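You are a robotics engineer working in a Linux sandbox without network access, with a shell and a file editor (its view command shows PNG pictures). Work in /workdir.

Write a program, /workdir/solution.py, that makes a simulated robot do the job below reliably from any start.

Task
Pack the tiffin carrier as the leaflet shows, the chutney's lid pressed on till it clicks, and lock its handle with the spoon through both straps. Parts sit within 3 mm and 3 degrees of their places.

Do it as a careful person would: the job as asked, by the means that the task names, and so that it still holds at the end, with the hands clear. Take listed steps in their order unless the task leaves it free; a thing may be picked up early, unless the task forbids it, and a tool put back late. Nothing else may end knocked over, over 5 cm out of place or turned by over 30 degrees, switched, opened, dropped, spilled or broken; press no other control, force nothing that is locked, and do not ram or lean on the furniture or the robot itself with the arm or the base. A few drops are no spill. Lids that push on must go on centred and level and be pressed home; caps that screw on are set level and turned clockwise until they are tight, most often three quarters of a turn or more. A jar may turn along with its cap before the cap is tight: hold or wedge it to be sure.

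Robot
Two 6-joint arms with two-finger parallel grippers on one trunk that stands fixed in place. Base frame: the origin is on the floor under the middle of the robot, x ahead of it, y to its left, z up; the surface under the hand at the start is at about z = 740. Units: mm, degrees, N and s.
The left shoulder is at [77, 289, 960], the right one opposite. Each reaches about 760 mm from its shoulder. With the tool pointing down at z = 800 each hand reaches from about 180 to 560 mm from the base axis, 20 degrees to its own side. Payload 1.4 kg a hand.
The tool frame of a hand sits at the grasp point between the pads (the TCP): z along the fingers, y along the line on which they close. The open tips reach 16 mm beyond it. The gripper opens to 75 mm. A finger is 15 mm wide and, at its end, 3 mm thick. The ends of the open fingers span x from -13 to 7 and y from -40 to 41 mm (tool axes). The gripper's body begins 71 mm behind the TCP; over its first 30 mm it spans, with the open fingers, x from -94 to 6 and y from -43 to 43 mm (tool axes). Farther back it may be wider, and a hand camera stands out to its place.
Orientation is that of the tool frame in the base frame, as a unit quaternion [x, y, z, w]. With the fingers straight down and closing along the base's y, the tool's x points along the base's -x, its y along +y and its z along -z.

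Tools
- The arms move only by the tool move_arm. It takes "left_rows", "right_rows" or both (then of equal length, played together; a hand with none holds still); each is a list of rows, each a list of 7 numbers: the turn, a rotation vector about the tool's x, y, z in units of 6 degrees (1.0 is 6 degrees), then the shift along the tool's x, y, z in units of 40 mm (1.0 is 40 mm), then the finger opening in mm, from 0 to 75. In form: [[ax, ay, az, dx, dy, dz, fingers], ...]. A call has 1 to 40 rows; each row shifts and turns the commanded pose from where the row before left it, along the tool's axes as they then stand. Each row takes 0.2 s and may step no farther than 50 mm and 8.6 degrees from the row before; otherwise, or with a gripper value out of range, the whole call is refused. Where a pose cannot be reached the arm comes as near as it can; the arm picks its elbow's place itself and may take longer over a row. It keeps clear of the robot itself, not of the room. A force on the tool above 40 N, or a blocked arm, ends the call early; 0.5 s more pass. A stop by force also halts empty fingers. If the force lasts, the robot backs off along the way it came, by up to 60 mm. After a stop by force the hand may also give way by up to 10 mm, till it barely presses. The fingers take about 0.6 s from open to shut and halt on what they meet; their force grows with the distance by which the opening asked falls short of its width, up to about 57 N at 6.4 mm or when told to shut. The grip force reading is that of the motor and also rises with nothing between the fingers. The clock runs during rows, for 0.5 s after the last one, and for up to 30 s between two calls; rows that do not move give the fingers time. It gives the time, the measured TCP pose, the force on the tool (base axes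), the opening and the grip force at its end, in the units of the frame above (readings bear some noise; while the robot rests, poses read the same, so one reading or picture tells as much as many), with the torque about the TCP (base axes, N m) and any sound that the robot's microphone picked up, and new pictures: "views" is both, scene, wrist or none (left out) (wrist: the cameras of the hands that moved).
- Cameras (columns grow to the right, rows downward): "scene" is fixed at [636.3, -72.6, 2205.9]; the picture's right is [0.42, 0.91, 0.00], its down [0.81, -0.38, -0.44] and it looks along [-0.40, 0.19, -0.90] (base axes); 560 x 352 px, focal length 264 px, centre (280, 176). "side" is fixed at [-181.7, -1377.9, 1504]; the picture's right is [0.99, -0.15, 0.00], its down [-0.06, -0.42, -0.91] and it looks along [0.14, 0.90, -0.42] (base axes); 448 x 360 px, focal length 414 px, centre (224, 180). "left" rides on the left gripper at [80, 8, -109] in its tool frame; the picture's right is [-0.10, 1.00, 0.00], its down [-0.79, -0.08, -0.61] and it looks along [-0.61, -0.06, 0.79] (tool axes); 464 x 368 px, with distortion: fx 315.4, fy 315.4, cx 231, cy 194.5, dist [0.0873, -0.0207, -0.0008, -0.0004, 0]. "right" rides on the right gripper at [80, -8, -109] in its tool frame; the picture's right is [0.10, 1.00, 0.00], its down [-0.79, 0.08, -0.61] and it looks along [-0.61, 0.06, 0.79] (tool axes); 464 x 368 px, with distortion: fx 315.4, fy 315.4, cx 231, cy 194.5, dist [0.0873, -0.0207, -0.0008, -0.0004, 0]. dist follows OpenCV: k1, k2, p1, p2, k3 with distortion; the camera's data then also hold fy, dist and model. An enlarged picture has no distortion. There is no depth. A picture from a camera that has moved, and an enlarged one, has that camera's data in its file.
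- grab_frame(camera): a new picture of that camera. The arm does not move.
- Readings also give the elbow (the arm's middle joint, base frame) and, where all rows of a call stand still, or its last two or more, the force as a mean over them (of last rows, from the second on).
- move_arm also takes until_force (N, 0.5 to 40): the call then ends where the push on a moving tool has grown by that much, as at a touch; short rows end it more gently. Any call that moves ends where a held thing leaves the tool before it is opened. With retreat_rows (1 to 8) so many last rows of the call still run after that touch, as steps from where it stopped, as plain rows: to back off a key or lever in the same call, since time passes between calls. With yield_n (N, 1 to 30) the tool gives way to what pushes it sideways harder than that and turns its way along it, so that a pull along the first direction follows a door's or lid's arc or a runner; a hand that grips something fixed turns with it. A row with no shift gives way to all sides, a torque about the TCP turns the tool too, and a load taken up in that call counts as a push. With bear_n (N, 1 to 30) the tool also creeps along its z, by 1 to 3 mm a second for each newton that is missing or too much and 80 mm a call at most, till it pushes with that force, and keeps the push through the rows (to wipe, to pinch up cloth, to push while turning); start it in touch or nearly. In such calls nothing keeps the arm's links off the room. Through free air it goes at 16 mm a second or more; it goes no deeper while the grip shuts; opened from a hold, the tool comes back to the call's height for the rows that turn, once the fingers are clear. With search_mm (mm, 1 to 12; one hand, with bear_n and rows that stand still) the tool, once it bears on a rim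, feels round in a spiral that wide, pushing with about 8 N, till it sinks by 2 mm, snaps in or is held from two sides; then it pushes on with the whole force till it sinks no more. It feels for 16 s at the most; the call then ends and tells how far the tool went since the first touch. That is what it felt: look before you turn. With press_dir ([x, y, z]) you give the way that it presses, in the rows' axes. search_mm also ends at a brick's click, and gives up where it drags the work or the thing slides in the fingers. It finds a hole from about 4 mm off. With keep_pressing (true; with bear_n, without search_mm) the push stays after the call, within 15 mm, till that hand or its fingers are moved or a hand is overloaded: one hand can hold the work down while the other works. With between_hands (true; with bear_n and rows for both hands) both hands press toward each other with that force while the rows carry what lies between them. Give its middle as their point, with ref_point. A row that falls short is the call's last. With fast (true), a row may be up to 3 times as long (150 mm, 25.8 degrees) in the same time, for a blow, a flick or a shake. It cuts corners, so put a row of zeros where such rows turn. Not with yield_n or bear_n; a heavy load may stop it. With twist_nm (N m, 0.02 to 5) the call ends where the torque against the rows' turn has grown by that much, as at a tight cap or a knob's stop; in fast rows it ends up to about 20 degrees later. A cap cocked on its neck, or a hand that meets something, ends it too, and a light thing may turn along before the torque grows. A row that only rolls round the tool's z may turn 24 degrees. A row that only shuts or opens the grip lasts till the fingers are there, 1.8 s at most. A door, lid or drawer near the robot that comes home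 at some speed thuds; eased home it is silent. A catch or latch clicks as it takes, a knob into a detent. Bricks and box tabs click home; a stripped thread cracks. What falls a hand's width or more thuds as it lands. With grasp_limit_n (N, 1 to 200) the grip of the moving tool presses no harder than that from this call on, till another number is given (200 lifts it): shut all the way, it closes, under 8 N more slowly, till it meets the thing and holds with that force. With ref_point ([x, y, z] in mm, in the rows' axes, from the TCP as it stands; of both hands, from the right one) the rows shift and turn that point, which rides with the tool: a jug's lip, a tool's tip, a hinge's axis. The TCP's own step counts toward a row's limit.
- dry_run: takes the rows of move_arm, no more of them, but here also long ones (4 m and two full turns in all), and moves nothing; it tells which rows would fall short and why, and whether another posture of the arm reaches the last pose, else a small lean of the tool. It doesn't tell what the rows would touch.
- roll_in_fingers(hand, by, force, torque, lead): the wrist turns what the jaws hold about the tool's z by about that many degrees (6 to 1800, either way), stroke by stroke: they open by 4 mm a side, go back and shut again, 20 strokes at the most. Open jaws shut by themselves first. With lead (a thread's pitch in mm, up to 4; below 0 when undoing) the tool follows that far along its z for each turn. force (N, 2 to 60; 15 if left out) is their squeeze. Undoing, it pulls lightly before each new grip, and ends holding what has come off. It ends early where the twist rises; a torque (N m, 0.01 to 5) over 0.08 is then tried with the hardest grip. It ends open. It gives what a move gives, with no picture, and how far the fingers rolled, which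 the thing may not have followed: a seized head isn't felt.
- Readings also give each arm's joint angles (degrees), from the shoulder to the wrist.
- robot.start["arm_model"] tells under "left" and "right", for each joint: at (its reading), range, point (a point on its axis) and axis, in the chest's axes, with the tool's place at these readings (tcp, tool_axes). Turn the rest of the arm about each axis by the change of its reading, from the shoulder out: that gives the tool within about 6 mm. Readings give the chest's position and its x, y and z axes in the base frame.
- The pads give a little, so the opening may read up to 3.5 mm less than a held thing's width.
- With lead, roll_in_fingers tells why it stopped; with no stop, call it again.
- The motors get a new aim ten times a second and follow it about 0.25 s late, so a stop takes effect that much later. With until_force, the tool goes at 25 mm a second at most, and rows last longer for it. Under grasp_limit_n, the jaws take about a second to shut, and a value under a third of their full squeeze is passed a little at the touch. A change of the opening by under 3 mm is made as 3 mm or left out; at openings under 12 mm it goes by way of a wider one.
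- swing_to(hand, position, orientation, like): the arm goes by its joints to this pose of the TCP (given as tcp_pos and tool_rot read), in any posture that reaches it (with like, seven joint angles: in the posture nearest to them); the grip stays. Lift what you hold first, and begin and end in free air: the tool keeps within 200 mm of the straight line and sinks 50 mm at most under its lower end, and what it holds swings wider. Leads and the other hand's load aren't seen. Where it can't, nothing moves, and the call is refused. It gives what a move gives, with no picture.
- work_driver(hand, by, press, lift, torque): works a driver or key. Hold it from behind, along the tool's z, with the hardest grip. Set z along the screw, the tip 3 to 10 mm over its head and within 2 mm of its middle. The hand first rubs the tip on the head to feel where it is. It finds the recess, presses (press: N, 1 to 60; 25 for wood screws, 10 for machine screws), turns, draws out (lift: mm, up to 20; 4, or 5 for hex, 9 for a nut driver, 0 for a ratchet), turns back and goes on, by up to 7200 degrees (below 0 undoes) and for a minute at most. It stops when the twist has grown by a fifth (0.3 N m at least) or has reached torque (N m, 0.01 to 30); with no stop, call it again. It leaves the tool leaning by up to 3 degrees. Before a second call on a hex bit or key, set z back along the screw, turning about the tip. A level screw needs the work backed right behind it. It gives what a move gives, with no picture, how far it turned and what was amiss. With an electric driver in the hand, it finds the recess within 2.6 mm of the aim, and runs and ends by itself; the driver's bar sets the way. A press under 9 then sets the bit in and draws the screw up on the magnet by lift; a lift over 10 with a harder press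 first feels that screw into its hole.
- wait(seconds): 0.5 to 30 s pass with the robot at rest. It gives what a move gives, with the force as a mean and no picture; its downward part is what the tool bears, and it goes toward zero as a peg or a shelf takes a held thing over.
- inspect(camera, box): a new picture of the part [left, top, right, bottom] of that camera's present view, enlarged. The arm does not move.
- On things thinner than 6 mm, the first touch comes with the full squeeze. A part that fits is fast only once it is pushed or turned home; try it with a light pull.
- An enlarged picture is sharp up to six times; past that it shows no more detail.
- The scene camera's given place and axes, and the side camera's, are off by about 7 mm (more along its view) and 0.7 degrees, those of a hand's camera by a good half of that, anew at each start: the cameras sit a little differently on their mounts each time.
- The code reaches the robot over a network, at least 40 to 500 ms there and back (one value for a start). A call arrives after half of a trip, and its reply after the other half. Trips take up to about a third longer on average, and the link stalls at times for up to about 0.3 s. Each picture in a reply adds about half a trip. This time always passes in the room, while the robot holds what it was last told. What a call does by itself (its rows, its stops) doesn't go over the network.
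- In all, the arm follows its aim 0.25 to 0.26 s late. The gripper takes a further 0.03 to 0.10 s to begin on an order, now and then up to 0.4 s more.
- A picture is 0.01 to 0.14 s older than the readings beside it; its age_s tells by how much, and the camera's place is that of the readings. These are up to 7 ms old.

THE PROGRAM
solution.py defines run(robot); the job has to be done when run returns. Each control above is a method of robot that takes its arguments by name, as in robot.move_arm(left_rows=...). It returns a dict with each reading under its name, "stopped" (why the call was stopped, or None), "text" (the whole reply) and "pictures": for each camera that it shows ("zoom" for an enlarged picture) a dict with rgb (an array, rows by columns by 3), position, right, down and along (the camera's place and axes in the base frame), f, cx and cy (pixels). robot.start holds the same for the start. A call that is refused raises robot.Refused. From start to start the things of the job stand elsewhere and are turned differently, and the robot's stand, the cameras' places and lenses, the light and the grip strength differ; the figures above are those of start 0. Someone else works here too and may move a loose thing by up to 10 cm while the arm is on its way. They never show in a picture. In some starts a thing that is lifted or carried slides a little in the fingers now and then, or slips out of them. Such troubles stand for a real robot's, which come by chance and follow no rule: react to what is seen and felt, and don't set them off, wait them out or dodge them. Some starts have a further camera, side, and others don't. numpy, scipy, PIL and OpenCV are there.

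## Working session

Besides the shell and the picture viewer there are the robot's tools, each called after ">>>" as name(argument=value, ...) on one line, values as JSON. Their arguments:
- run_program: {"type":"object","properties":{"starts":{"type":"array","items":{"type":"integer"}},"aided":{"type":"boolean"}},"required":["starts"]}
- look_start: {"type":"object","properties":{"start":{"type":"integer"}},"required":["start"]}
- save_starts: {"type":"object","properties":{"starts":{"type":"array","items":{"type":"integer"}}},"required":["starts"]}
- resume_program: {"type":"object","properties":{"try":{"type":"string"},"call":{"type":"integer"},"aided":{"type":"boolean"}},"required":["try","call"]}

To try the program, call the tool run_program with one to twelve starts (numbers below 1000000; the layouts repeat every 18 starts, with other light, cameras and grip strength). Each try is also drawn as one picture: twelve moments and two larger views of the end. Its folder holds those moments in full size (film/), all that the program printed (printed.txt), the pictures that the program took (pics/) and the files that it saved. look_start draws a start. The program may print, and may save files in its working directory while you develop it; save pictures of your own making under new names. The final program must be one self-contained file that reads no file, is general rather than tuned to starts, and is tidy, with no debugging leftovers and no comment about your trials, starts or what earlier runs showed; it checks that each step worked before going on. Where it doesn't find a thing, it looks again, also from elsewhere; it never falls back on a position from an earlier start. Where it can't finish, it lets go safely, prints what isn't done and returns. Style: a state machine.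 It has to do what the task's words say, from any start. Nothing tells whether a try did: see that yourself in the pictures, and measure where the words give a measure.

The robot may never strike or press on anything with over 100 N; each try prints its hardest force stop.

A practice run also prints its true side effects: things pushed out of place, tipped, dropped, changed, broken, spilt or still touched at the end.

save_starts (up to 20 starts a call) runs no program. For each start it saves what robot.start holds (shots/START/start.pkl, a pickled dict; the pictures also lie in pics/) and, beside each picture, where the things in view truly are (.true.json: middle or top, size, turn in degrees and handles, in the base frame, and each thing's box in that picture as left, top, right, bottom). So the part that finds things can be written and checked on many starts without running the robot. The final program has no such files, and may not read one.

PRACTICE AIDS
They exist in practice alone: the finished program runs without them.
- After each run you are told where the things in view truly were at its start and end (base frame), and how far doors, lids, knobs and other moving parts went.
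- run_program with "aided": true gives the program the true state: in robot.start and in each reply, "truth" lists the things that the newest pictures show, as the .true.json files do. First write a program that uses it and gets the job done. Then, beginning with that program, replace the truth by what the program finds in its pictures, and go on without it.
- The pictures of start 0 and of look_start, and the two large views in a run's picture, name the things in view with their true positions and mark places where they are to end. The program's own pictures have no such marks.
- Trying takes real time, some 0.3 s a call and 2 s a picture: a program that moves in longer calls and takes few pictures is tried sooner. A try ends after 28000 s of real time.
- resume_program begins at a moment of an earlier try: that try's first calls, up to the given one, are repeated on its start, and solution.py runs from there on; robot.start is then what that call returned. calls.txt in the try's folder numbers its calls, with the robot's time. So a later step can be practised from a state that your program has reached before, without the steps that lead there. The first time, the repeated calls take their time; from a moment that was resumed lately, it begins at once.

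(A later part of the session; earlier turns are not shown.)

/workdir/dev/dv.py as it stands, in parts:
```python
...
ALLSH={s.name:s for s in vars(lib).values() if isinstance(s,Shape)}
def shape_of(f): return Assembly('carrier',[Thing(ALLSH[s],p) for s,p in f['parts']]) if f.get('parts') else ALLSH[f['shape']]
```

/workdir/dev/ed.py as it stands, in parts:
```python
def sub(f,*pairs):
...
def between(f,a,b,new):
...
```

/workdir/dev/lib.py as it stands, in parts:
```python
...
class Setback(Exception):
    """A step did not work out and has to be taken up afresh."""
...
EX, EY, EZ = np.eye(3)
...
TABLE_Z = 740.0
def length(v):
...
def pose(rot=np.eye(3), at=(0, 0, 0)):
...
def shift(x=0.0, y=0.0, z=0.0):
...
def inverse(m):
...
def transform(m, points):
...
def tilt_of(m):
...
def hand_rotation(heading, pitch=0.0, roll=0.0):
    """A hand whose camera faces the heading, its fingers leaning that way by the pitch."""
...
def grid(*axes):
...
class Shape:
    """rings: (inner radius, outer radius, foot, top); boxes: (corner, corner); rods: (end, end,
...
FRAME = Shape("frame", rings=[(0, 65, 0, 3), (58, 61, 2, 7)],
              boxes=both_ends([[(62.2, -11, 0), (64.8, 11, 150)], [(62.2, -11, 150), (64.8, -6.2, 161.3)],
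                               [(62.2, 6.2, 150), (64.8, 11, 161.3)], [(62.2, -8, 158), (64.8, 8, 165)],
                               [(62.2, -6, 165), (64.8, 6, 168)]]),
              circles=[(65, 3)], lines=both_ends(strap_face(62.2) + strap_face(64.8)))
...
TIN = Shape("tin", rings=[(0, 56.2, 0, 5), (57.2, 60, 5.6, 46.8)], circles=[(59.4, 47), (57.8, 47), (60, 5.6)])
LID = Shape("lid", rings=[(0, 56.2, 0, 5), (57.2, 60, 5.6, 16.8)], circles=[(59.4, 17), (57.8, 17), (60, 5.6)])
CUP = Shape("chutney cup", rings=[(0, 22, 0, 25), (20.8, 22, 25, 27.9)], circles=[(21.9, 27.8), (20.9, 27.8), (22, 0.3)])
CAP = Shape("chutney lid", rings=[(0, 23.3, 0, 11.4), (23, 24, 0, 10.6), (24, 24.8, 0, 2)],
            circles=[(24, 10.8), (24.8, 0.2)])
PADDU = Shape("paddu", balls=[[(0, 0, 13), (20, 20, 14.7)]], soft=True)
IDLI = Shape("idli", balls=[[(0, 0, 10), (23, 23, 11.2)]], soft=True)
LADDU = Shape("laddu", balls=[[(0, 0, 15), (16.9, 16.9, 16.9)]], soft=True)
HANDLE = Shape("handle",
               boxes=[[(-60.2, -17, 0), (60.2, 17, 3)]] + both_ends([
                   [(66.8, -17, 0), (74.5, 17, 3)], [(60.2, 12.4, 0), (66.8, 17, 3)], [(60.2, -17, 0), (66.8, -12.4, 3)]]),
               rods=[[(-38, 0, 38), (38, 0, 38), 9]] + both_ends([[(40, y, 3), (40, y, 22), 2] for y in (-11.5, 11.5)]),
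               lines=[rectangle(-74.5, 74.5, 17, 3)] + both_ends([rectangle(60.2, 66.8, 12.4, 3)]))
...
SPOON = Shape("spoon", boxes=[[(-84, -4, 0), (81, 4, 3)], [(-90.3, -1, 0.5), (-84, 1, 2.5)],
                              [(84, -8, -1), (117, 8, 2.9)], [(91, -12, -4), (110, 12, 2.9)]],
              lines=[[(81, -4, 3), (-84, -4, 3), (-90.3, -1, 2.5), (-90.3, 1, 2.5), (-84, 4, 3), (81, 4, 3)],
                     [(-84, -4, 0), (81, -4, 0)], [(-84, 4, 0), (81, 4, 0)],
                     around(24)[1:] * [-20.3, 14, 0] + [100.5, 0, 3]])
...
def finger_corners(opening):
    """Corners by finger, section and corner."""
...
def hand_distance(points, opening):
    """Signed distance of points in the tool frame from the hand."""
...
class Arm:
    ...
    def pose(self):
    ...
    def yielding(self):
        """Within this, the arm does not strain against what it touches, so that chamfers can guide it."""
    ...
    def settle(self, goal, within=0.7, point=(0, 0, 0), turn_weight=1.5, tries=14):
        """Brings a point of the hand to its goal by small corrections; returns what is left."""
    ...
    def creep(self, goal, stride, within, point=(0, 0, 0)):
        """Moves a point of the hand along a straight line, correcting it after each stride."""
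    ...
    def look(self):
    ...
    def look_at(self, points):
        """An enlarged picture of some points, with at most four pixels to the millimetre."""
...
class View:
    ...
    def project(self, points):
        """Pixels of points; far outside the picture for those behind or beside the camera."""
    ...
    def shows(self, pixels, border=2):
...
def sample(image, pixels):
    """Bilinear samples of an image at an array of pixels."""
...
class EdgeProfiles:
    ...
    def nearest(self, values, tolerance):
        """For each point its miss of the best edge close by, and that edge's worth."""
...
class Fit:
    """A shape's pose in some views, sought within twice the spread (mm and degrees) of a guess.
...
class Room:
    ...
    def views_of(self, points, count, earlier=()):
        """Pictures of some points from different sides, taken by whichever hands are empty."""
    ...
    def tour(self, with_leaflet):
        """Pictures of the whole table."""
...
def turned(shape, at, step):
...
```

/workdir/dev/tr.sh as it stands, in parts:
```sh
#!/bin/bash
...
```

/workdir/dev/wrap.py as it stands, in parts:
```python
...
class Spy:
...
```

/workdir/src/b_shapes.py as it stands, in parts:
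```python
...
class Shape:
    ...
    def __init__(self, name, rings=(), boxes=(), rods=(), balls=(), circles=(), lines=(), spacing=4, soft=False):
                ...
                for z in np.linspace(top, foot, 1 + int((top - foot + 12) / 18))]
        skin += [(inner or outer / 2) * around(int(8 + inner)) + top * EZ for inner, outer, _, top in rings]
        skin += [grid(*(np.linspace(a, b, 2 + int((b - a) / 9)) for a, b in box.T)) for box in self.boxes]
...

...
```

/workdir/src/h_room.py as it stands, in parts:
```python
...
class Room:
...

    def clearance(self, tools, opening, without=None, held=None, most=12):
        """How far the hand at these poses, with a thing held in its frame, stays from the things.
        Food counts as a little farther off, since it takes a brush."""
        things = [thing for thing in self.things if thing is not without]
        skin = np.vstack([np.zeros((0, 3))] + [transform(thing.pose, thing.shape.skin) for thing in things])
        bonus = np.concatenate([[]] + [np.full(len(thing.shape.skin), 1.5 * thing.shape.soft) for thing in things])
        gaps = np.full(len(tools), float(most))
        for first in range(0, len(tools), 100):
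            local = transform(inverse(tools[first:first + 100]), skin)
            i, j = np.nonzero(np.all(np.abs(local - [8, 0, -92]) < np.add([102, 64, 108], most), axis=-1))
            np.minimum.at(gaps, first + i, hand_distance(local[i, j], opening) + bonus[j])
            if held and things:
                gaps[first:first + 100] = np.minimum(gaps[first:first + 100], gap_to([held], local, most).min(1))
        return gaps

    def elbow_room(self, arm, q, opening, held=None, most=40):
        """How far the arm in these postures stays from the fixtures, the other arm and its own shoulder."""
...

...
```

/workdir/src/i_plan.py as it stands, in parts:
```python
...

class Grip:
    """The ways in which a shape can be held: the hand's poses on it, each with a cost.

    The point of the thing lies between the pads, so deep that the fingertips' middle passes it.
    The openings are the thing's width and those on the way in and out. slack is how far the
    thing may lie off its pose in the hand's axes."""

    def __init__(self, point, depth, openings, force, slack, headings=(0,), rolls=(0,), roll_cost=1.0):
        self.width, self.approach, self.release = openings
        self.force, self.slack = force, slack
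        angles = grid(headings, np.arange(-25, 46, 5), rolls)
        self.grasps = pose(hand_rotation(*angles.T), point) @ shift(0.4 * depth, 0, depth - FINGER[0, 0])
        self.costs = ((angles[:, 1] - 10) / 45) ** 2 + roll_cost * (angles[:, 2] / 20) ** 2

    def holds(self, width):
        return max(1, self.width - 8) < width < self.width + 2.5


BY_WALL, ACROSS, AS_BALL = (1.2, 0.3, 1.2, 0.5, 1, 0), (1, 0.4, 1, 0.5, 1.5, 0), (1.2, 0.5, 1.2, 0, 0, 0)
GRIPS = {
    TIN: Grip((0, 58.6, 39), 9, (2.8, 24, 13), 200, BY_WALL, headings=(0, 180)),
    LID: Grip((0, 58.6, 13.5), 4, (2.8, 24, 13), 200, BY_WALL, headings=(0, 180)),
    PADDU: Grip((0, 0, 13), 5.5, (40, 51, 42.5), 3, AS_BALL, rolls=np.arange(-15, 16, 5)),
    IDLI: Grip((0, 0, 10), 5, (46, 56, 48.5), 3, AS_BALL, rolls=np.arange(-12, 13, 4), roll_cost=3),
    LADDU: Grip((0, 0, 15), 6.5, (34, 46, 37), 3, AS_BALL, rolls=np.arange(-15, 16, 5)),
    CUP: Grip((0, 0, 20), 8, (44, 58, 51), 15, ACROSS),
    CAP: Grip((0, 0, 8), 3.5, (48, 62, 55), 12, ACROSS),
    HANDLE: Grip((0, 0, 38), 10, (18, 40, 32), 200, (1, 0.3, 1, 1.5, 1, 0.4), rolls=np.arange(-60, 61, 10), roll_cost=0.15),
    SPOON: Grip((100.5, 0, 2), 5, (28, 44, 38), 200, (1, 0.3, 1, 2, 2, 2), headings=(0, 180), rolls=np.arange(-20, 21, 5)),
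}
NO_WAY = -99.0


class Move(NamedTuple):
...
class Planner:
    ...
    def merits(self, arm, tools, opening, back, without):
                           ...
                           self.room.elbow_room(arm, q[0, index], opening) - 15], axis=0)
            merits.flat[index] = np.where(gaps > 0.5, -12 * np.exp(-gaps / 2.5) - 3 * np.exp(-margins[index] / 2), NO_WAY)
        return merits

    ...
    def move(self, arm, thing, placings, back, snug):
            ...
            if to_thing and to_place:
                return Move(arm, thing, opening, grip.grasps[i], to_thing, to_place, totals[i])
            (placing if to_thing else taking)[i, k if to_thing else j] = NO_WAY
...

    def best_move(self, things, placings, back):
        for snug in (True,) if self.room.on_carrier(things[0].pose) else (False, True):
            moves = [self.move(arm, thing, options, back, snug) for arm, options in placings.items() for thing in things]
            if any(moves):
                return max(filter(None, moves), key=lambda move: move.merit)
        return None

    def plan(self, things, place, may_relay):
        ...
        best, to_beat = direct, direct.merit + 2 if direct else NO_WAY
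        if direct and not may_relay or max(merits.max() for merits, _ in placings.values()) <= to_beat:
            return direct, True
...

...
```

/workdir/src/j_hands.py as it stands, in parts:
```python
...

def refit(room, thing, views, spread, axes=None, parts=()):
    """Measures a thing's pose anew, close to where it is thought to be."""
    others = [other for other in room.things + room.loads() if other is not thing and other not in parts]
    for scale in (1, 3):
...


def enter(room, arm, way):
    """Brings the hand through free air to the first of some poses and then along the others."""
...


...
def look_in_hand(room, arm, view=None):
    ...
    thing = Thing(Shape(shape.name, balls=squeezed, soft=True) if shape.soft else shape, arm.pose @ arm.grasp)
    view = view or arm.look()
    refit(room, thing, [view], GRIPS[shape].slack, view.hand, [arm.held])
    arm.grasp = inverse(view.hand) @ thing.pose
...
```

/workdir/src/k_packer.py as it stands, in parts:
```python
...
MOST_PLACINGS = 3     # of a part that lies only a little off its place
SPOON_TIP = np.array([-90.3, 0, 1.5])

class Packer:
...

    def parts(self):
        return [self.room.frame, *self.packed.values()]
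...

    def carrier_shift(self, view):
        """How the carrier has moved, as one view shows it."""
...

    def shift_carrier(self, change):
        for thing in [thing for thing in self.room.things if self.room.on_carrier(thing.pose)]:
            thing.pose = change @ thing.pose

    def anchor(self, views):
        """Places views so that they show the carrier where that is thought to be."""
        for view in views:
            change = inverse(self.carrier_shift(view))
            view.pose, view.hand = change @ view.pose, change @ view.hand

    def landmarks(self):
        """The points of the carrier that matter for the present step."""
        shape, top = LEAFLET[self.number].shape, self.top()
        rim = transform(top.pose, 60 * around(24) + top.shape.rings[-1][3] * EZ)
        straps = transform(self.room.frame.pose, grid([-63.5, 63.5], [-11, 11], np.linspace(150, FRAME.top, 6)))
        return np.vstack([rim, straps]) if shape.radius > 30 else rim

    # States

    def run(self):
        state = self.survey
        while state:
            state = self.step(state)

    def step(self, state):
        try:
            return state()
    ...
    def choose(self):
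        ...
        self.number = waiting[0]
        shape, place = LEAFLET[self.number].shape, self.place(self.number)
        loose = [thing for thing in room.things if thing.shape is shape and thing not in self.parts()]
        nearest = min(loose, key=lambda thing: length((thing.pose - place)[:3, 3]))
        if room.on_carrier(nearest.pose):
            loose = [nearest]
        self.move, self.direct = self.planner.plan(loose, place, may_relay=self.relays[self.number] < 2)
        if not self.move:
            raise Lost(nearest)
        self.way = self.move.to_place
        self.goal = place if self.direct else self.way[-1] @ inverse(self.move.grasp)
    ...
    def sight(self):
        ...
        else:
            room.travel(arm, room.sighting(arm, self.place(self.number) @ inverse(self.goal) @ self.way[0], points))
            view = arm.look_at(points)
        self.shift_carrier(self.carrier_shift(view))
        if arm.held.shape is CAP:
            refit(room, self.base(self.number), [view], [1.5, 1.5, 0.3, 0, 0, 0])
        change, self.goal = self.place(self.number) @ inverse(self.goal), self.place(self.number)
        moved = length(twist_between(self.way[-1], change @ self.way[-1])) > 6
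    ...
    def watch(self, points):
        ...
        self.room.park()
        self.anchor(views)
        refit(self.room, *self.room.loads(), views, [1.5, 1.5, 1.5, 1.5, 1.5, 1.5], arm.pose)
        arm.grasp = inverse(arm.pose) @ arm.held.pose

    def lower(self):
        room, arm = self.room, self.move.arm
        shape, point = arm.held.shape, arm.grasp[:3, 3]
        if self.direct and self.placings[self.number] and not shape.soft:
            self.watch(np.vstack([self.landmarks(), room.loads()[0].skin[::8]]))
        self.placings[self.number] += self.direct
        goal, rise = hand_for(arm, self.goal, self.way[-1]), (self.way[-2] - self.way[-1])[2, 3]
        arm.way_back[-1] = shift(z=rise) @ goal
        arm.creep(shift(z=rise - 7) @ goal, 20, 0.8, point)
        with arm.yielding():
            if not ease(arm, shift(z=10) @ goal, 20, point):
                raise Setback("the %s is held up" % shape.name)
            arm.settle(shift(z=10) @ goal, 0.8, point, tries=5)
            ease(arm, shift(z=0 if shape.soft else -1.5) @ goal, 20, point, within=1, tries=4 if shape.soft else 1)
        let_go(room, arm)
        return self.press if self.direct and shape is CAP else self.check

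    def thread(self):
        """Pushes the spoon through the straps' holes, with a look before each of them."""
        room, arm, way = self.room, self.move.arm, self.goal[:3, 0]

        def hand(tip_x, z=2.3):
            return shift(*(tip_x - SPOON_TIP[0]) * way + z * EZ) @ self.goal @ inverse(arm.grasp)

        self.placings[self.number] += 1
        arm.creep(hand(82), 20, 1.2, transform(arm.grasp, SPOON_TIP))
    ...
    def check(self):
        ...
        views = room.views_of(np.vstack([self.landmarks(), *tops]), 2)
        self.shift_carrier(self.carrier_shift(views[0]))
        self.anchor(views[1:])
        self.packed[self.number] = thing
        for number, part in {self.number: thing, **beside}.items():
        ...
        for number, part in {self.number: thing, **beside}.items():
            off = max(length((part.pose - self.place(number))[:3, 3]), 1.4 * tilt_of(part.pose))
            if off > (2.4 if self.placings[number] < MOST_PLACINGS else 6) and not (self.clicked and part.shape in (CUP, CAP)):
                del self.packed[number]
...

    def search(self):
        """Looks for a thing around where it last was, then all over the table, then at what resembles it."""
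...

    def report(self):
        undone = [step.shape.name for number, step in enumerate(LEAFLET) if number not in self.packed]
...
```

```bash
cd /workdir; cat dev/ed.py dev/build.py; cat > /tmp/e.py <<'E'
import sys; sys.path.insert(0,'/workdir/dev')
from ed import *
between('src/b_shapes.py','class Assembly:','def gap_to(','')
E
sed -n 1,400p src/g_find.py
```

```text
def sub(f,*pairs):
    f='/workdir/'+f;s=open(f).read()
    for a,b in pairs:
        assert a in s,(f,a)
        s=s.replace(a,b)
    open(f,'w').write(s)
def between(f,a,b,new):
    f='/workdir/'+f;s=open(f).read();i=s.index(a);j=s.index(b,i+1) if b else len(s)
    open(f,'w').write(s[:i]+new+s[j:])
import sys,glob
s=''.join(open(f).read() for f in sorted(glob.glob('/workdir/src/*.py')))
open('/workdir/dev/lib.py','w').write(s)
if sys.argv[1:]!=['-']:
    open('/workdir/solution.py','w').write(s.rstrip('\n')+'\n'+''.join('\n\n'+open(f).read() for f in sys.argv[1:]))
# ----------------------------------------------------------------------------------------------
# Finding things: patches of the right colour and size seen from above, then their outlines
# ----------------------------------------------------------------------------------------------

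TABLE_TINT = (0, 0, -0.1), (0.09, 0.09, 0.35)
STEEL = (0.16, 0.05, 0.7), (0.09, 0.09, 0.45)
# For each shape: its tint with that tint's spread, and the height on it at which it shows.
COLOURS = {
    FRAME: (*STEEL, 3), TIN: (*STEEL, 47), LID: (*STEEL, 17), SPOON: (*STEEL, 2),
    HANDLE: ((0.12, 0.07, -0.55), (0.1, 0.1, 0.25), 38), REST: ((0.5, -0.3, -0.3), (0.15, 0.25, 0.45), 3),
    PADDU: ((0.64, -0.52, -0.4), (0.15, 0.22, 0.4), 13), IDLI: ((0.18, 0.04, 0.73), (0.08, 0.08, 0.28), 10),
    LADDU: ((0.41, -1.25, 0.33), (0.15, 0.55, 0.35), 15), CUP: ((-0.12, -0.88, 0.29), (0.08, 0.25, 0.3), 25),
    CAP: ((-0.65, -0.43, 0.46), (0.24, 0.14, 0.3), 11)}
ROUND = (TIN, LID, CUP, CAP, PADDU, IDLI, LADDU)
WHOLE_TABLE = np.array([[150, -560], [860, 720]])
CELL = 3.0


def table_colour(views):
    spots = grid(np.arange(250, 650, 10), np.arange(-300, 500, 10), [TABLE_Z])
    pixels = [view.project(spots) for view in views]
    return np.median(np.vstack([sample(view.smooth, p[view.shows(p)]) for view, p in zip(views, pixels)]), axis=0)


def likeness(colour, views, spots):
    """How well what is seen at some spots agrees with a colour, from 0 to 1."""
    tint, spread = colour[:2]
    total, count = np.zeros(len(spots)), np.full(len(spots), 1e-3)
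    for view in views:
        steepness = unit(view.pose[:3, 3] - spots)[:, 2]
        index = np.flatnonzero(steepness > 0.5)
        pixels = view.project(spots[index])
        seen = view.shows(pixels)
        index, weight = index[seen], steepness[index[seen]] ** 4
        total[index] += weight * np.exp(-0.5 * np.sum(((view.tints(pixels[seen]) - tint) / spread) ** 2, 1))
        count[index] += weight
    return total / count


def patches(shape, views, area, z):
    """Poses at which a shape would cover a patch of its colour, with their scores."""
    xs, ys = (np.arange(low, high, CELL) for low, high in np.transpose(area))
    height = COLOURS[shape][2]
    field = likeness(COLOURS[shape], views, grid(xs, ys, [z + height])).reshape(len(xs), -1).astype(np.float32)
    steps = CELL * np.arange(-int(shape.radius / CELL) - 4, int(shape.radius / CELL) + 5)
    cells, disc = grid(steps, steps, [height]), shape in ROUND or shape is FRAME
    yaws, scores = [0] if disc else np.arange(0, 360 if shape is SPOON else 180, 3), []
    for yaw in yaws:
        gaps = length(cells[:, :2]) - shape.radius if disc else shape.distance(cells @ turn(EZ, yaw))
        inside, beside = gaps < 0.5, (gaps > 2) & (gaps < 10)
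        kernel = (inside / inside.sum() - beside / beside.sum()).reshape(len(steps), -1)
        scores.append(cv2.filter2D(field, -1, kernel, borderType=cv2.BORDER_CONSTANT))
    best, turns = np.max(scores, 0), np.argmax(scores, 0)
    peaks = np.argwhere((best == ndimage.maximum_filter(best, 13)) & (best > 0.12))
    return [(best[i, j], upright([xs[i], ys[j], z], yaws[turns[i, j]])) for i, j in peaks]


def best_views(views, thing, count):
    points = transform(thing.pose, thing.shape.skin[::5])
    worth = [view.shows(view.project(points)).mean() ** 2 * unit(view.pose[:3, 3] - thing.middle)[2]
             / length(view.pose[:3, 3] - thing.middle) for view in views]
    return [views[i] for i in np.argsort(worth)[::-1][:count]]


def likely_poses(shape, views, others, area, levels=()):
    """The patches that none of the other things accounts for, the best first."""
    levels = [TABLE_Z + 2, *levels] + [TABLE_Z + 15] * (shape is SPOON)
    free = [(score, guess) for z in levels for score, guess in patches(shape, views, area, z)
            if not any(overlap(Thing(shape, guess), thing) for thing in others)]
    return sorted(free, key=lambda patch: -patch[0])


def find(shape, views, others, count=1, area=WHOLE_TABLE, near=None, levels=()):
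    """Up to so many things of a shape that are none of the others, and not far from a place."""
    rated = []
    for score, guess in likely_poses(shape, views, others, area, levels)[:count + 3]:
        chosen = best_views(views, Thing(shape, guess), 6)
        spread = [3, 3, 2.5, 0, 0, 0 if shape in ROUND else 2]
        if shape is FRAME:
            guess = with_straps(Fit(FRAME_FOOT, guess, chosen, spread).pose, chosen)
        fit = Fit(shape, guess, chosen, spread, others)
        far = 0 if near is None else np.clip((length(fit.pose[:3, 3] - near) - 480) / 150, 0, 0.4)
        merit = fit.support + score - far
        if fit.support > 0.75 and fit.seen > 0.4 and merit > 1.17:
            rated.append((merit + fit.support, Thing(shape, fit.pose)))
    things = []
    for _, thing in sorted(rated, key=lambda item: -item[0]):
        if not any(overlap(thing, other) for other in things):
            things.append(thing)
    return things[:count]


def overlap(thing, other):
    fits_in = other.shape in (TIN, LID, FRAME) and thing.shape.radius < 30
    if fits_in or {thing.shape, other.shape} == {SPOON, REST}:
        return False
    return min(other.distance(thing.pose[:3, 3]), thing.distance(other.pose[:3, 3])) < 8


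def with_straps(foot, views):
    """The pose of the frame, given that of its round foot: turned so that its straps lie on edges."""
    def on_edges(at):
        return EdgeProfiles(STRAP_EDGES, at, views, np.zeros(6), at, (), 0).nearest(np.zeros(7), 2.5)[1].sum()

    return max((foot @ upright([0, 0, 0], yaw) for yaw in range(0, 180, 2)), key=on_edges)


def levelling(things):
    """The small correction of the calibrated frame that puts the things' feet on the table."""
    feet = np.array([thing.pose[:3, 3] for thing in things if not thing.shape.soft and thing.shape is not SPOON])
    middle = feet.mean(0)
    spots = feet[:, :2] - middle[:2]
    slope = np.linalg.solve(spots.T @ spots + 60**2 * np.eye(2), spots.T @ feet[:, 2])
    return pose(from_rotvec(np.degrees([-slope[1], slope[0], 0])), [*middle[:2], TABLE_Z]) @ shift(*-middle)


def find_leaflet(points, rng):
    """The leaflet's stand, from the features that lie in a plane leaning away from the robot."""
    points = points[np.all((points > [500, -600, TABLE_Z + 5]) & (points < [1200, 600, 1100]), axis=1)]
    a, b, c = points[rng.integers(0, len(points), (3, 300))]
    normals = unit(np.cross(b - a, c - a))
    inside = np.abs(np.einsum("nij,nj->ni", points - a[:, None], normals)) < 3
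    sheet = points[inside[np.argmax(inside.sum(1) * (np.abs(normals[:, 0]) > 0.3))]]
    normal = np.linalg.svd(sheet - sheet.mean(0), full_matrices=False)[2][2]
    normal = normal * np.sign(normal[2])
    across = unit(np.cross(EZ, normal))
    at = pose(np.c_[across, np.cross(normal, across), normal], sheet.mean(0))
    low, high = np.percentile(transform(inverse(at), sheet), [0.5, 99.5], axis=0)
    return Thing(Shape("leaflet", boxes=[[low - [35, 80, 60], high + [35, 35, 0]]]), at)


def bare_spots(views, things):
    """Spots of the table where nothing but known things stands, with the radius that is flat there."""
    xs, ys = (np.arange(low, high, 5) for low, high in WHOLE_TABLE.T)
    spots = grid(xs, ys, [TABLE_Z])
    steel = [thing for thing in things if thing.shape in (TIN, LID, HANDLE, CUP, CAP)]
    bare = (likeness(TABLE_TINT, views, spots) > 0.4) | (gap_to(steel, spots, 20) < 15)
    bare = ndimage.median_filter(bare.reshape(len(xs), -1), 3)
    radii = 5 * ndimage.distance_transform_edt(np.pad(bare, 1))[1:-1, 1:-1]
    return spots.reshape(len(xs), -1, 3)[::4, ::4].reshape(-1, 3), radii[::4, ::4].ravel()
```

```bash
cd /workdir; cat > /tmp/e.py <<'E'
import sys; sys.path.insert(0,'/workdir/dev')
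from ed import *
between('src/b_shapes.py','class Assembly:','def gap_to(','')
sub('src/b_shapes.py',("around(int(8 + inner)) + top * EZ","around(int(8 + 2.5 * inner)) + top * EZ"))
between('src/h_room.py','    def clearance(','    def elbow_room(','''    def clearance(self, tools, opening, without=None, held=None, most=12):
        """How far the hand at these poses, with a thing held in its frame, stays from the things."""
        things = [thing for thing in self.things if thing is not without]
        skin = np.vstack([np.zeros((0, 3))] + [thing.skin for thing in things])
        gaps = gap_to(things, transform(tools, finger_corners(opening)[:, :3].reshape(-1, 3)), most).min(1)
        for first in range(0, len(tools), 100):
            local = transform(inverse(tools[first:first + 100]), skin)
            i, j = np.nonzero(np.all(np.abs(local - [8, 0, -92]) < np.add([102, 64, 108], most), axis=-1))
            np.minimum.at(gaps, first + i, hand_distance(local[i, j], opening))
            if held and things:
                gaps[first:first + 100] = np.minimum(gaps[first:first + 100], gap_to([held], local, most).min(1))
        return gaps

''')
between('src/i_plan.py','class Grip:','NO_WAY =','''class Grip:
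    """The ways in which a shape can be held: the hand's poses on it, each with a cost.

    The point of the thing lies between the pads at a spot: x and z in the hand's axes. The openings
    are the thing's width and those on the way in and out. slack is how far the thing may lie off
    its pose in the hand's axes."""

    def __init__(self, point, spot, openings, force, slack, headings=(0,), rolls=(0,), roll_cost=1.0):
        self.width, self.approach, self.release = openings
        self.force, self.slack = force, slack
        angles = grid(headings, np.arange(-25, 46, 5), rolls)
        self.grasps = pose(hand_rotation(*angles.T), point) @ shift(-spot[0], 0, -spot[1])
        self.costs = ((angles[:, 1] - 10) / 45) ** 2 + roll_cost * (angles[:, 2] / 20) ** 2

    def holds(self, width):
        return max(1, self.width - 8.3) < width < self.width + 2.5


BY_WALL, ACROSS, AS_BALL = (1.2, 0.3, 1.2, 0.5, 1, 0), (1, 0.4, 1, 0.5, 1.5, 0), (1.2, 0.5, 1.2, 0, 0, 0)
GRIPS = {
    TIN: Grip((0, 58.6, 39), (-3.6, 7), (2.8, 24, 13), 200, BY_WALL, headings=(0, 180)),
    LID: Grip((0, 58.6, 13.5), (-1.6, 12), (2.8, 24, 13), 200, BY_WALL, headings=(0, 180)),
    PADDU: Grip((0, 0, 13), (0, 11), (40, 51, 42), 3, AS_BALL, rolls=np.arange(-15, 16, 5)),
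    IDLI: Grip((0, 0, 10), (0, 11.5), (46, 56, 48), 3, AS_BALL, rolls=np.arange(-12, 13, 4), roll_cost=3),
    LADDU: Grip((0, 0, 15), (0, 10), (34, 46, 36.5), 3, AS_BALL, rolls=np.arange(-15, 16, 5)),
    CUP: Grip((0, 0, 20), (-3.2, 8), (44, 58, 51), 15, ACROSS),
    CAP: Grip((0, 0, 8), (-1.4, 12.5), (48, 62, 55), 12, ACROSS),
    HANDLE: Grip((0, 0, 38), (-4, 6), (18, 40, 32), 200, (1, 0.3, 1, 1.5, 1, 0.4), rolls=np.arange(-60, 61, 10), roll_cost=0.15),
    SPOON: Grip((100.5, 0, 2), (-2, 11), (28, 44, 38), 200, (1, 0.3, 1, 2, 2, 2), headings=(0, 180), rolls=np.arange(-20, 21, 5)),
}
''')
sub('src/i_plan.py',
("""            merits.flat[index] = np.where(gaps > 0.5, -12 * np.exp(-gaps / 2.5) - 3 * np.exp(-margins[index] / 2), NO_WAY)
""","""            merits.flat[index] = np.where(gaps > -MOST_BRUSH, -12 * np.exp(-gaps / 2.5) - 3 * np.exp(-margins[index] / 2), NO_WAY)
"""),
("NO_WAY = -99.0\n","NO_WAY = -99.0\nMOST_BRUSH = 1.8   # how far a finger may push a loose thing aside, where there is no better way\n"),
("""        for snug in (True,) if self.room.on_carrier(things[0].pose) else (False, True):
            moves = [self.move(arm, thing, options, back, snug) for arm, options in placings.items() for thing in things]
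            if any(moves):
                return max(filter(None, moves), key=lambda move: move.merit)
        return None
""","""        moves, roomy = [], max(merits.max() for merits, _ in placings.values()) - 5
        for snug in (True,) if self.room.on_carrier(things[0].pose) else (False, True):
            moves += filter(None, [self.move(arm, thing, options, back, snug) for arm, options in placings.items() for thing in things])
            if any(move.merit > roomy for move in moves):
                break
        return max(moves, key=lambda move: move.merit, default=None)
"""),
("to_thing, to_place, totals[i])","to_thing, to_place, totals[i] - 3 * snug)"),
("if direct and not may_relay or max(","if not may_relay or max("),
)
sub('src/j_hands.py',
("def refit(room, thing, views, spread, axes=None, parts=()):","def refit(room, thing, views, spread, axes=None, original=None):"),
("if other is not thing and other not in parts]","if other not in (thing, original)]"),
("view = view or arm.look()\n    refit(room, thing, [view], GRIPS[shape].slack, view.hand, [arm.held])","view = view or arm.look_at(thing.skin)\n    refit(room, thing, [view], GRIPS[shape].slack, view.hand, arm.held)"),
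)
between('src/k_packer.py','    def carrier_shift(','    def landmarks(','''    def shift_carrier(self, change):
        for thing in [thing for thing in self.room.things if self.room.on_carrier(thing.pose)]:
            thing.pose = change @ thing.pose

    def carrier_shift(self, view):
        """How far from where it is thought to be a view shows the top of the carrier."""
        top = self.top()
        seen = Thing(top.shape, top.pose)
        try:
            refit(self.room, seen, [view], [2.5, 2.5, 1, 0, 0, 1.5 * (top.shape is FRAME)], original=top)
        except Lost:
            raise Lost(self.room.frame) from None
        return shift(*(seen.pose - top.pose)[:3, 3])

    def measure_carrier(self, views, trusted=True):
        """Brings the carrier and the views into agreement: the carrier follows the first view if that
        is trusted, and the views then follow the carrier."""
        for view in views:
            change = self.carrier_shift(view)
            if trusted and view is views[0]:
                self.shift_carrier(change)
            else:
                view.pose, view.hand = inverse(change) @ view.pose, inverse(change) @ view.hand
        refit(self.room, self.room.frame, views, [0.7, 0.7, 0, 0, 0, 1.5])

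''')
sub('src/k_packer.py',
("    def parts(self):","""    def target(self):
        \"\"\"Where the present part is let go. Fingers have no room beside food that is all the way down.\"\"\"
        return shift(z=HOVER * LEAFLET[self.number].shape.soft) @ self.place(self.number)

    def parts(self):"""),
("SPOON_TIP =","HOVER = 8.0           # height over its place at which a part is lined up\nSPOON_TIP ="),
("        self.shift_carrier(self.carrier_shift(view))\n","        self.measure_carrier([view])\n"),
("        self.anchor(views)\n","        self.measure_carrier(views, trusted=False)\n"),
("        self.shift_carrier(self.carrier_shift(views[0]))\n        self.anchor(views[1:])\n","        self.measure_carrier(views)\n        thing.pose = self.place(self.number) @ inverse(self.target()) @ thing.pose\n"),
("shape, place = LEAFLET[self.number].shape, self.place(self.number)","shape, place = LEAFLET[self.number].shape, self.target()"),
("""        if room.on_carrier(nearest.pose):
            loose = [nearest]
        self.move, self.direct = self.planner.plan(loose, place, may_relay=self.relays[self.number] < 2)
        if not self.move:
            raise Lost(nearest)
""","""        again = room.on_carrier(nearest.pose)
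        self.move, self.direct = self.planner.plan([nearest] if again else loose, place, not again and self.relays[self.number] < 2)
        if not self.move and self.miss(self.number, nearest) < 8:
            self.packed[self.number] = nearest
            return self.choose
        if not self.move:
            raise Lost(nearest)
"""),
("self.place(self.number) @ inverse(self.goal) @ self.way[0]","self.target() @ inverse(self.goal) @ self.way[0]"),
("change, self.goal = self.place(self.number) @ inverse(self.goal), self.place(self.number)","change, self.goal = self.target() @ inverse(self.goal), self.target()"),
("    def parts(self):","""    def miss(self, number, part):
        return max(length((part.pose - self.place(number))[:3, 3]), 1.4 * tilt_of(part.pose))

    def parts(self):"""),
("""            off = max(length((part.pose - self.place(number))[:3, 3]), 1.4 * tilt_of(part.pose))
            if off > (""","""            if self.miss(number, part) > ("""),
)
between('src/k_packer.py','    def lower(','    def thread(','''    def lower(self):
        """Lowers the held thing to its place, lining it up just above."""
        room, arm = self.room, self.move.arm
        shape, point = arm.held.shape, arm.grasp[:3, 3]
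        hover = shift(z=0 if shape.soft and self.direct else HOVER + 6 * (shape is CAP))
        if self.direct and self.placings[self.number] and not shape.soft:
            self.watch(np.vstack([self.landmarks(), room.loads()[0].skin[::8]]))
        self.placings[self.number] += self.direct
        goal, rise = hand_for(arm, self.goal, self.way[-1]), (self.way[-2] - self.way[-1])[2, 3]
        arm.way_back[-1] = shift(z=rise) @ goal
        arm.creep(shift(z=rise - 7) @ goal, 20, 0.8, point)
        with arm.yielding():
            if not ease(arm, hover @ goal, 20, point):
                raise Setback("the %s is held up" % shape.name)
        if self.direct and shape.radius < 30:
            self.measure_carrier([arm.look_at(self.landmarks())])
            goal = hand_for(arm, self.target(), self.way[-1])
        with arm.yielding():
            arm.settle(hover @ goal, 0.6, point, tries=8)
            if not (shape.soft and self.direct):
                ease(arm, shift(z=0 if shape.soft else -1.5) @ goal, 20, point, within=1, tries=1)
        let_go(room, arm)
        return self.press if self.direct and shape is CAP else self.check

''')
sub('dev/dv.py',("def shape_of(f): return Assembly('carrier',[Thing(ALLSH[s],p) for s,p in f['parts']]) if f.get('parts') else ALLSH[f['shape']]","def shape_of(f): return ALLSH[f['shape']]"))
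E
python3 /tmp/e.py && echo '{"scene":1,"setbacks":3}' > dev/cfg.json; python3 dev/build.py dev/util.py dev/e9.py dev/wrap.py
```

```text
(no output)
```

>>> run_program(starts=[0])

```text
start 0: the program ran to its end; ended at 943 s after 446 calls; force stops 0; side effects: none; picture: runs/024_start0/film.png
truly, at the start (base frame, mm): carrier frame middle [400.0, 45.0, 824.0], turned -77.0 degrees; tiffin tin middle [242.0, 222.0, 763.0], turned 77.0 degrees; tiffin tin middle [258.0, 403.0, 763.0], turned 105.0 degrees; tiffin tin middle [424.0, 420.0, 763.0], turned 96.0 degrees; shallow tiffin lid middle [396.0, 254.0, 748.0], turned 90.0 degrees; fried paddu dumpling middle [223.0, -103.0, 757.0], turned -90.0 degrees; fried paddu dumpling middle [301.0, -208.0, 757.0], turned -8.0 degrees; fried paddu dumpling middle [393.0, -349.0, 753.0], turned -135.0 degrees; fried paddu dumpling middle [550.0, -273.0, 753.0], turned 15.0 degrees; small idli middle [297.0, -79.0, 754.0], turned 14.0 degrees; small idli middle [204.0, -273.0, 754.0], turned 3.0 degrees; small idli middle [391.0, -93.0, 754.0], turned -115.0 degrees; boondi laddu middle [376.0, -195.0, 759.0], turned 169.0 degrees; boondi laddu middle [503.0, -190.0, 755.0], turned 53.0 degrees; chutney cup middle [225.0, 79.0, 754.0], turned 62.0 degrees; carrier handle middle [558.0, 207.0, 763.0], turned 84.0 degrees
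truly, at the end (base frame, mm): carrier frame middle [399.0, 45.0, 824.0], turned -77.0 degrees; tiffin tin middle [242.0, 222.0, 763.0], turned 77.0 degrees; tiffin tin middle [400.0, 45.0, 767.0], turned -83.0 degrees; tiffin tin middle [424.0, 420.0, 763.0], turned 96.0 degrees; shallow tiffin lid middle [396.0, 254.0, 748.0], turned 90.0 degrees; fried paddu dumpling middle [383.0, 17.0, 761.0], turned -12.0 degrees; fried paddu dumpling middle [373.0, 62.0, 761.0], turned -6.0 degrees; fried paddu dumpling middle [416.0, 73.0, 761.0], turned -143.0 degrees; fried paddu dumpling middle [287.0, 58.0, 753.0], turned 71.0 degrees; small idli middle [297.0, -79.0, 754.0], turned 14.0 degrees; small idli middle [204.0, -273.0, 754.0], turned 3.0 degrees; small idli middle [391.0, -93.0, 754.0], turned -115.0 degrees; boondi laddu middle [376.0, -195.0, 759.0], turned 169.0 degrees; boondi laddu middle [503.0, -190.0, 755.0], turned 53.0 degrees; chutney cup middle [225.0, 79.0, 754.0], turned 62.0 degrees; carrier handle middle [558.0, 207.0, 763.0], turned 84.0 degrees
```

```bash
cd /workdir; dev/tr.sh 024 25
```

```text
024_start0

2 MOVE 0 tin l 100,10,0 -87,10,0 m-0.2  -> [0.7 0.9 0.3] t0.6 
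65 MOVE 1 paddu r -10,0,10 -7,0,10 m-1.9  -> [-0.2 -0.2 0.] t0.0 
105 MOVE 2 paddu l -60,0,-10 18,0,-10 m-4.4  -> [-0.1 0 -0.3] t0.0 
157 MOVE 3 paddu r 40,40,10 33,40,10 m-2.2  -> [-1 -0.8 -0.9] t0.0 
204 MOVE 4 paddu r 30,30,-10 -17,30,-10 m-4.1 
235 !! Setback: the frame is not where it was
301 !! Setback: the frame is not to be seen
335 !! Setback: no hand can get a view
446 !! Setback: the frame is not to be seen
356 settle 1.5 r [287.1 54.5 790.1] [0.6 1.1 0.7 0.1 -0.1 0.] F [-1.4 0 -2.7]
357 settle 1.8 r [287.1 54.5 817.2] [0.4 1 1.4 0.1 -0.1 0.1] F [0.6 0.5 -2.2]
358 -- check 58
359 fingers r (75,) 75.1 0.0
359 -- choose 58
359 -- search 58
365 F77 tin [82, 83, 84] [566.3 89.8 746.4] d [1.8 5.3 4.2 0 0 -0.] sup 0.30 seen 1.39 [0.9 0.7 0.8 0 0 0.]
365 F78 tin [82, 83, 84] [560.4 87.1 740.6] d [-4 2.5 -1.4 0 0 0.] sup 0.25 seen 1.44 [1 0.9 0.9 0 0 0.]
428 F79 tin [111, 112, 113] [777.9 672.6 740.6] d [4.6 -2.7 -1.4 0 0 0.] sup 0.33 seen 2.46 [0.4 0.4 0.4 0 0 0.]
428 F80 tin [111, 112, 113] [777.9 672.6 740.6] d [4.6 -2.7 -1.6 0 0 -0.] sup 0.33 seen 2.46 [0.4 0.4 0.4 0 0 0.]
428 F81 tin [111, 112, 113] [809.5 699.2 745.2] d [0.2 2.9 3.2 0 0 -0.] sup 0.40 seen 2.38 [0.4 0.3 0.4 0 0 0.]
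428 F82 tin [111, 112, 113] [810.2 699.3 744.9] d [0.9 3.1 2.7 0 0 0.] sup 0.40 seen 2.38 [0.4 0.4 0.4 0 0 0.]
434 F83 tin [114, 116, 115] [870.2 754.6 744.1] d [3.9 -1.7 2.1 0 0 0.] sup 0.36 seen 1.82 [0.8 0.4 0.5 0 0 0.]
434 F84 tin [114, 116, 115] [868.8 750.2 745.5] d [2.5 -6.1 3.3 0 0 -0.] sup 0.36 seen 1.87 [0.8 0.4 0.6 0 0 0.]
434 F85 tin [116, 115, 114] [882.6 644.9 742.] d [1.3 -0.4 0 0 0 0.] sup 0.30 seen 2.11 [1.1 0.4 0.8 0 0 0.]
434 F86 tin [116, 115, 114] [881.9 643.5 742.6] d [0.6 -1.8 0.5 0 0 0.] sup 0.27 seen 2.10 [1.1 0.4 0.8 0 0 0.]
440 F87 tin [117, 119, 118] [772.6 678 743.7] d [5.3 -3.2 1.7 0 0 0.] sup 0.34 seen 2.46 [0.3 0.4 0.3 0 0 0.]
440 F88 tin [117, 119, 118] [773.5 681.9 742.2] d [6.2 0.7 0.1 0 0 -0.] sup 0.35 seen 2.46 [0.3 0.4 0.3 0 0 0.]
440 F89 tin [117, 119, 118] [819.1 698.8 741.8] d [-8.1 8.5 -0.2 0 0 -0.] sup 0.34 seen 2.37 [0.5 0.4 0.3 0 0 0.]
440 F90 tin [117, 119, 118] [818.5 699.9 742.4] d [-8.8 9.6 0.3 0 0 -0.] sup 0.35 seen 2.40 [0.6 0.4 0.3 0 0 0.]
446 F91 tin [120, 121, 122] [870.3 783.9 737.5] d [1.1 3.6 -4.5 0 0 -0.] sup 0.43 seen 1.34 [0.5 0.3 0.3 0 0 0.]
446 F92 tin [120, 121, 122] [870.3 783.6 737.6] d [1 3.4 -4.6 0 0 -0.] sup 0.42 seen 1.34 [0.5 0.3 0.3 0 0 0.]
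446 F93 tin [121, 120, 122] [759.5 678.4 748.5] d [1.2 0.1 6.5 0 0 -0.] sup 0.35 seen 2.46 [0.5 0.3 0.4 0 0 0.]
446 F94 tin [121, 120, 122] [759.5 678.3 748.5] d [1.2 0 6.3 0 0 -0.] sup 0.34 seen 2.46 [0.5 0.3 0.4 0 0 0.]
446 !! Setback: the frame is not to be seen
```

```bash
cd /workdir/dev; export OMP_NUM_THREADS=1 OPENBLAS_NUM_THREADS=1; grep -E " F[0-9]+ (tin|frame)" ../runs/024_start0/trace.txt | awk '$1<236' | cut -c1-120 | tail -32; N=$(grep -E " F[0-9]+ " ../runs/024_start0/trace.txt | awk '$1<236{print $2}' | tail -2); python3 sf.py 024 $N -c2
```

```text
21 F4 frame [3] [401.1 45 739.9] d [0 0 0 0 0 -0.] sup 0.97 seen 0.52 [0.1 0.1 0 0 0 0.2]
24 F5 tin [4] [399.1 45.5 919.5] d [-0.6 0.2 0.2 -0.1 -0.1 0.] sup 0.95 seen 0.29 [0.2 0.1 0.3 0.2 0.2 0.]
63 F6 frame [5] [400.8 44.6 739.] d [-0.3 -0.3 -0.8 0 0 0.1] sup 0.98 seen 0.73 [0.2 0.5 0.6 0 0 0.1]
63 F7 frame [6] [401.8 45.7 739.6] d [1 1.1 0.5 0 0 0.1] sup 0.94 seen 0.67 [0.4 0.3 0.4 0 0 0.3]
63 F8 frame [5, 6] [400.8 44.6 739.] d [0 0 0 0 0 0.1] sup 0.95 seen 1.42 [0.2 0.2 0 0 0 0.2]
63 F9 tin [5, 6] [401.9 44.2 742.4] d [-0.4 0.6 -0.7 -0.2 -0.6 0.] sup 0.96 seen 1.53 [0.2 0.2 0.2 0.3 0.3 0.]
81 F13 tin [10] [402.6 45.2 742.7] d [0.7 1.1 0.4 0 0 -0.] sup 0.92 seen 0.57 [0.1 0.1 0.4 0 0 0.]
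81 F14 frame [10] [401.2 45.9 739.4] d [-0.3 0.2 0 0 0 -0.2] sup 0.92 seen 0.20 [0.1 0.1 0 0 0 0.2]
92 F16 tin [12] [402.9 44.3 743.8] d [0.3 -0.9 1.1 0 0 -0.] sup 0.97 seen 0.37 [0.1 0.1 0.2 0 0 0.]
92 F17 frame [12] [401.4 45.3 740.5] d [-0.1 0.3 0 0 0 -0.3] sup 0.90 seen 0.08 [0.2 0.1 0 0 0 0.4]
104 F18 tin [13] [402.2 45.1 743.1] d [-0.7 0.8 -0.7 0 0 0.] sup 0.99 seen 0.78 [0.2 0.1 0.3 0 0 0.]
104 F19 tin [14] [401.5 45.3 743.5] d [-0.7 0.2 0.4 0 0 -0.] sup 0.97 seen 0.64 [0.2 0.2 0.3 0 0 0.]
104 F20 frame [13, 14] [400.9 45.6 739.8] d [0.2 -0.5 0 0 0 0.4] sup 0.98 seen 0.61 [0.1 0.1 0 0 0 0.1]
122 F25 tin [18] [402.3 44 743.5] d [0.1 -1.1 0.4 0 0 -0.] sup 0.97 seen 0.71 [0.1 0.1 0.4 0 0 0.]
122 F26 frame [18] [401.1 45.1 740.2] d [0.1 0.6 0 0 0 -0.6] sup 0.97 seen 0.22 [0.1 0.1 0 0 0 0.2]
140 F28 tin [20] [402.7 44.4 744.7] d [0.4 0.3 1.2 0 0 -0.] sup 0.93 seen 0.37 [0.1 0.1 0.2 0 0 0.]
140 F29 frame [20] [401.5 45.3 741.3] d [0 -0.1 0 0 0 0.3] sup 1.00 seen 0.10 [0.1 0.1 0 0 0 0.2]
156 F30 tin [21] [402.5 44.4 743.1] d [-0.3 0.1 -1.6 0 0 -0.] sup 0.90 seen 0.79 [0.2 0.1 0.3 0 0 0.]
156 F31 tin [22] [401.7 45.5 744.6] d [-0.7 1 1.5 0 0 -0.] sup 0.98 seen 0.78 [0.1 0.1 0.4 0 0 0.]
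156 F32 frame [21, 22] [400.9 44.9 739.8] d [-0.4 -0.5 0 0 0 0.6] sup 0.88 seen 0.56 [0.1 0.1 0 0 0 0.2]
180 F38 tin [26] [403.6 45.3 743.6] d [1.1 0.8 0.5 0 0 -0.] sup 0.98 seen 0.69 [0.3 0.2 0.2 0 0 0.]
180 F39 frame [26] [401 45.4 740.2] d [-1 -0.3 0 0 0 -1.] sup 0.91 seen 0.16 [0.4 0.2 0 0 0 0.3]
191 F41 tin [28] [403.1 47.2 743.6] d [-0.5 2 0.1 0 0 0.] sup 0.92 seen 0.46 [0.2 0.2 0.1 0 0 0.]
191 F42 frame [28] [401.7 46.8 740.3] d [1.1 -0.6 0 0 0 -0.4] sup 1.00 seen 0.02 [0.4 0.5 0 0 0 0.3]
202 F43 tin [29] [402.6 45.4 742.9] d [-0.5 -1.8 -0.7 0 0 -0.] sup 0.98 seen 0.74 [0.2 0.1 0.3 0 0 0.]
202 F44 tin [30] [401.7 43.9 742.7] d [-0.9 -1.6 -0.2 0 0 0.] sup 0.93 seen 0.60 [0.1 0.3 0.3 0 0 0.]
202 F45 frame [29, 30] [401.3 46.2 739.6] d [0.2 1.1 0 0 0 0.8] sup 0.95 seen 0.34 [0.1 0.1 0 0 0 0.1]
222 F52 tin [34] [402.3 43.9 743.] d [-0.3 -1.6 0.1 0 0 0.] sup 0.92 seen 0.63 [0.2 0.1 0.2 0 0 0.]
222 F53 frame [34] [401.6 44.5 739.7] d [0.6 -0.1 0 0 0 -0.1] sup 0.94 seen 0.14 [0.2 0.1 0 0 0 0.3]
235 F55 tin [36] [402.9 44.6 742.2] d [0.6 0.7 -0.9 0 0 0.] sup 0.93 seen 0.44 [0.1 0.1 0.1 0 0 0.]
235 F56 frame [36] [402.2 45.3 738.8] d [0 0 0 0 0 0.] sup 0.00 seen 0.02 [0.7 0.7 0 0 0 1.5]
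235 F57 frame [36] [402.2 45.3 738.8] d [0 0 0 0 0 0.] sup 0.00 seen 0.02 [2.1 2.1 0 0 0 4.5]
```

```bash
cd /workdir; cat > /tmp/e.py <<'E'
import sys; sys.path.insert(0,'/workdir/dev')
from ed import *
sub('src/g_find.py',("def levelling(things):",'''def find_carrier(rim_height, views, others, area):
    """The pose of the frame, from the ring of edges that the uppermost rim on it makes."""
    xs, ys = (np.arange(low, high, 1.5) for low, high in np.transpose(area))
    spots, field = grid(xs, ys, [TABLE_Z + rim_height]), 0
    for view in views:
        slope = np.sqrt(sum(np.sum(d**2, -1) for d in np.gradient(view.smooth, axis=(0, 1)))) / view.grain
        field += sample(np.float32(slope**2 / (slope**2 + 9)), view.project(spots)) * view.shows(view.project(spots))
    ring = np.float32(np.abs(1.5 * np.hypot(*np.ogrid[-45:46, -45:46]) - 59) < 2)
    scores = cv2.filter2D(np.float32(field).reshape(len(xs), -1), -1, ring - ring.mean(), borderType=cv2.BORDER_CONSTANT)
    peaks = np.flatnonzero(scores == ndimage.maximum_filter(scores, 13))
    for x, y, _ in spots[peaks[np.argsort(-scores.flat[peaks])[:8]]]:
        stack = Thing(Shape("stack", rings=[(0, 58, 0, rim_height)]), shift(x, y, TABLE_Z))
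        if not any(overlap(stack, other) for other in others):
            fit = Fit(FRAME, with_straps(stack.pose, views), views, [2, 2, 1, 0, 0, 2], [stack, *others])
            if fit.support > 0.75 and fit.seen > 0.3:
                return fit.pose
    return None


def levelling(things):'''))
between('src/j_hands.py','def refit(','def enter(','''def refit(room, thing, views, spread, axes=None, original=None):
    """Measures a thing's pose anew, close to where it is thought to be. False if it is hidden."""
    others = [other for other in room.things + room.loads() if other not in (thing, original)]
    for scale in (1, 3):
        fit = Fit(thing.shape, thing.pose, views, scale * np.array(spread), others, axes)
        if fit.seen < 0.11 and scale == 1:
            return False
        if fit.seen >= 0.11 and fit.support > 0.72:
            thing.pose = fit.pose
            return True
    raise Lost(thing)


''')
between('src/k_packer.py','    def search(','    def report(','''    def look_around(self, spot, radius, margin):
        """Views of the surroundings of a spot, from well above whatever may stand there, and their area."""
        room = self.room
        room.floor = 2 * spot[2] - TABLE_Z + 5
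        try:
            return room.views_of(spot + radius * around(16), 3), spot[:2] + np.array([[-1], [1]]) * (radius + margin + 40)
        finally:
            room.floor = TABLE_Z

    def search(self):
        """Looks for a thing around where it last was, then all over the table, then at what resembles it."""
        room, (shape, last), levels = self.room, self.missing[-1], [self.place(self.number)[2, 3]]
        if shape is FRAME:
            return self.search_carrier

        def near(spot, radius):
            views, area = self.look_around(np.r_[spot[:2], TABLE_Z + shape.top / 2], radius, shape.radius)
            return find(shape, views, room.things, 1, area, levels=levels)

        found = last is not None and near(last, 110)
        if not found:
            for _, guess in likely_poses(shape, room.tour(with_leaflet=False), room.things, WHOLE_TABLE, levels)[:4]:
                found = found or near(transform(guess, shape.middle), shape.radius)
        if not found:
            raise Setback("the %s is not to be seen" % shape.name)
        room.things += found
        self.missing.pop()
        return self.sight if room.loads() else self.choose

    def search_carrier(self):
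        room, top, old = self.room, self.top(), self.room.frame.pose
        views, area = self.look_around(room.frame.middle, 130, FRAME.radius)
        others = [thing for thing in room.things if not room.on_carrier(thing.pose)]
        new = find_carrier((top.pose - old)[2, 3] + top.shape.rings[-1][3], views, others, area)
        if new is None:
            raise Setback("the carrier is not to be seen")
        self.shift_carrier(max(turned(FRAME, new, 180), key=lambda at: at[:3, 0] @ old[:3, 0]) @ inverse(old))
        self.missing.pop()
        return self.sight if room.loads() else self.choose

''')
E
python3 /tmp/e.py; ls runs/024_start0 | grep state02[12]; echo '{"resume":["024",225],"setbacks":1}' > dev/cfg.json;
```

```text
state0218_sight.pkl
state0222_bring.pkl
state0225_lower.pkl
```

```bash
cd /workdir; python3 dev/build.py dev/util.py dev/e9.py dev/wrap.py; cat > dev/b.sh <<'E'
#!/bin/bash
cd /workdir; [ -n "$1" ] && echo "$1" > dev/cfg.json; python3 dev/build.py dev/util.py dev/e9.py dev/wrap.py && python3 -m py_compile solution.py
E
chmod +x dev/b.sh
```

```text
(no output)
```

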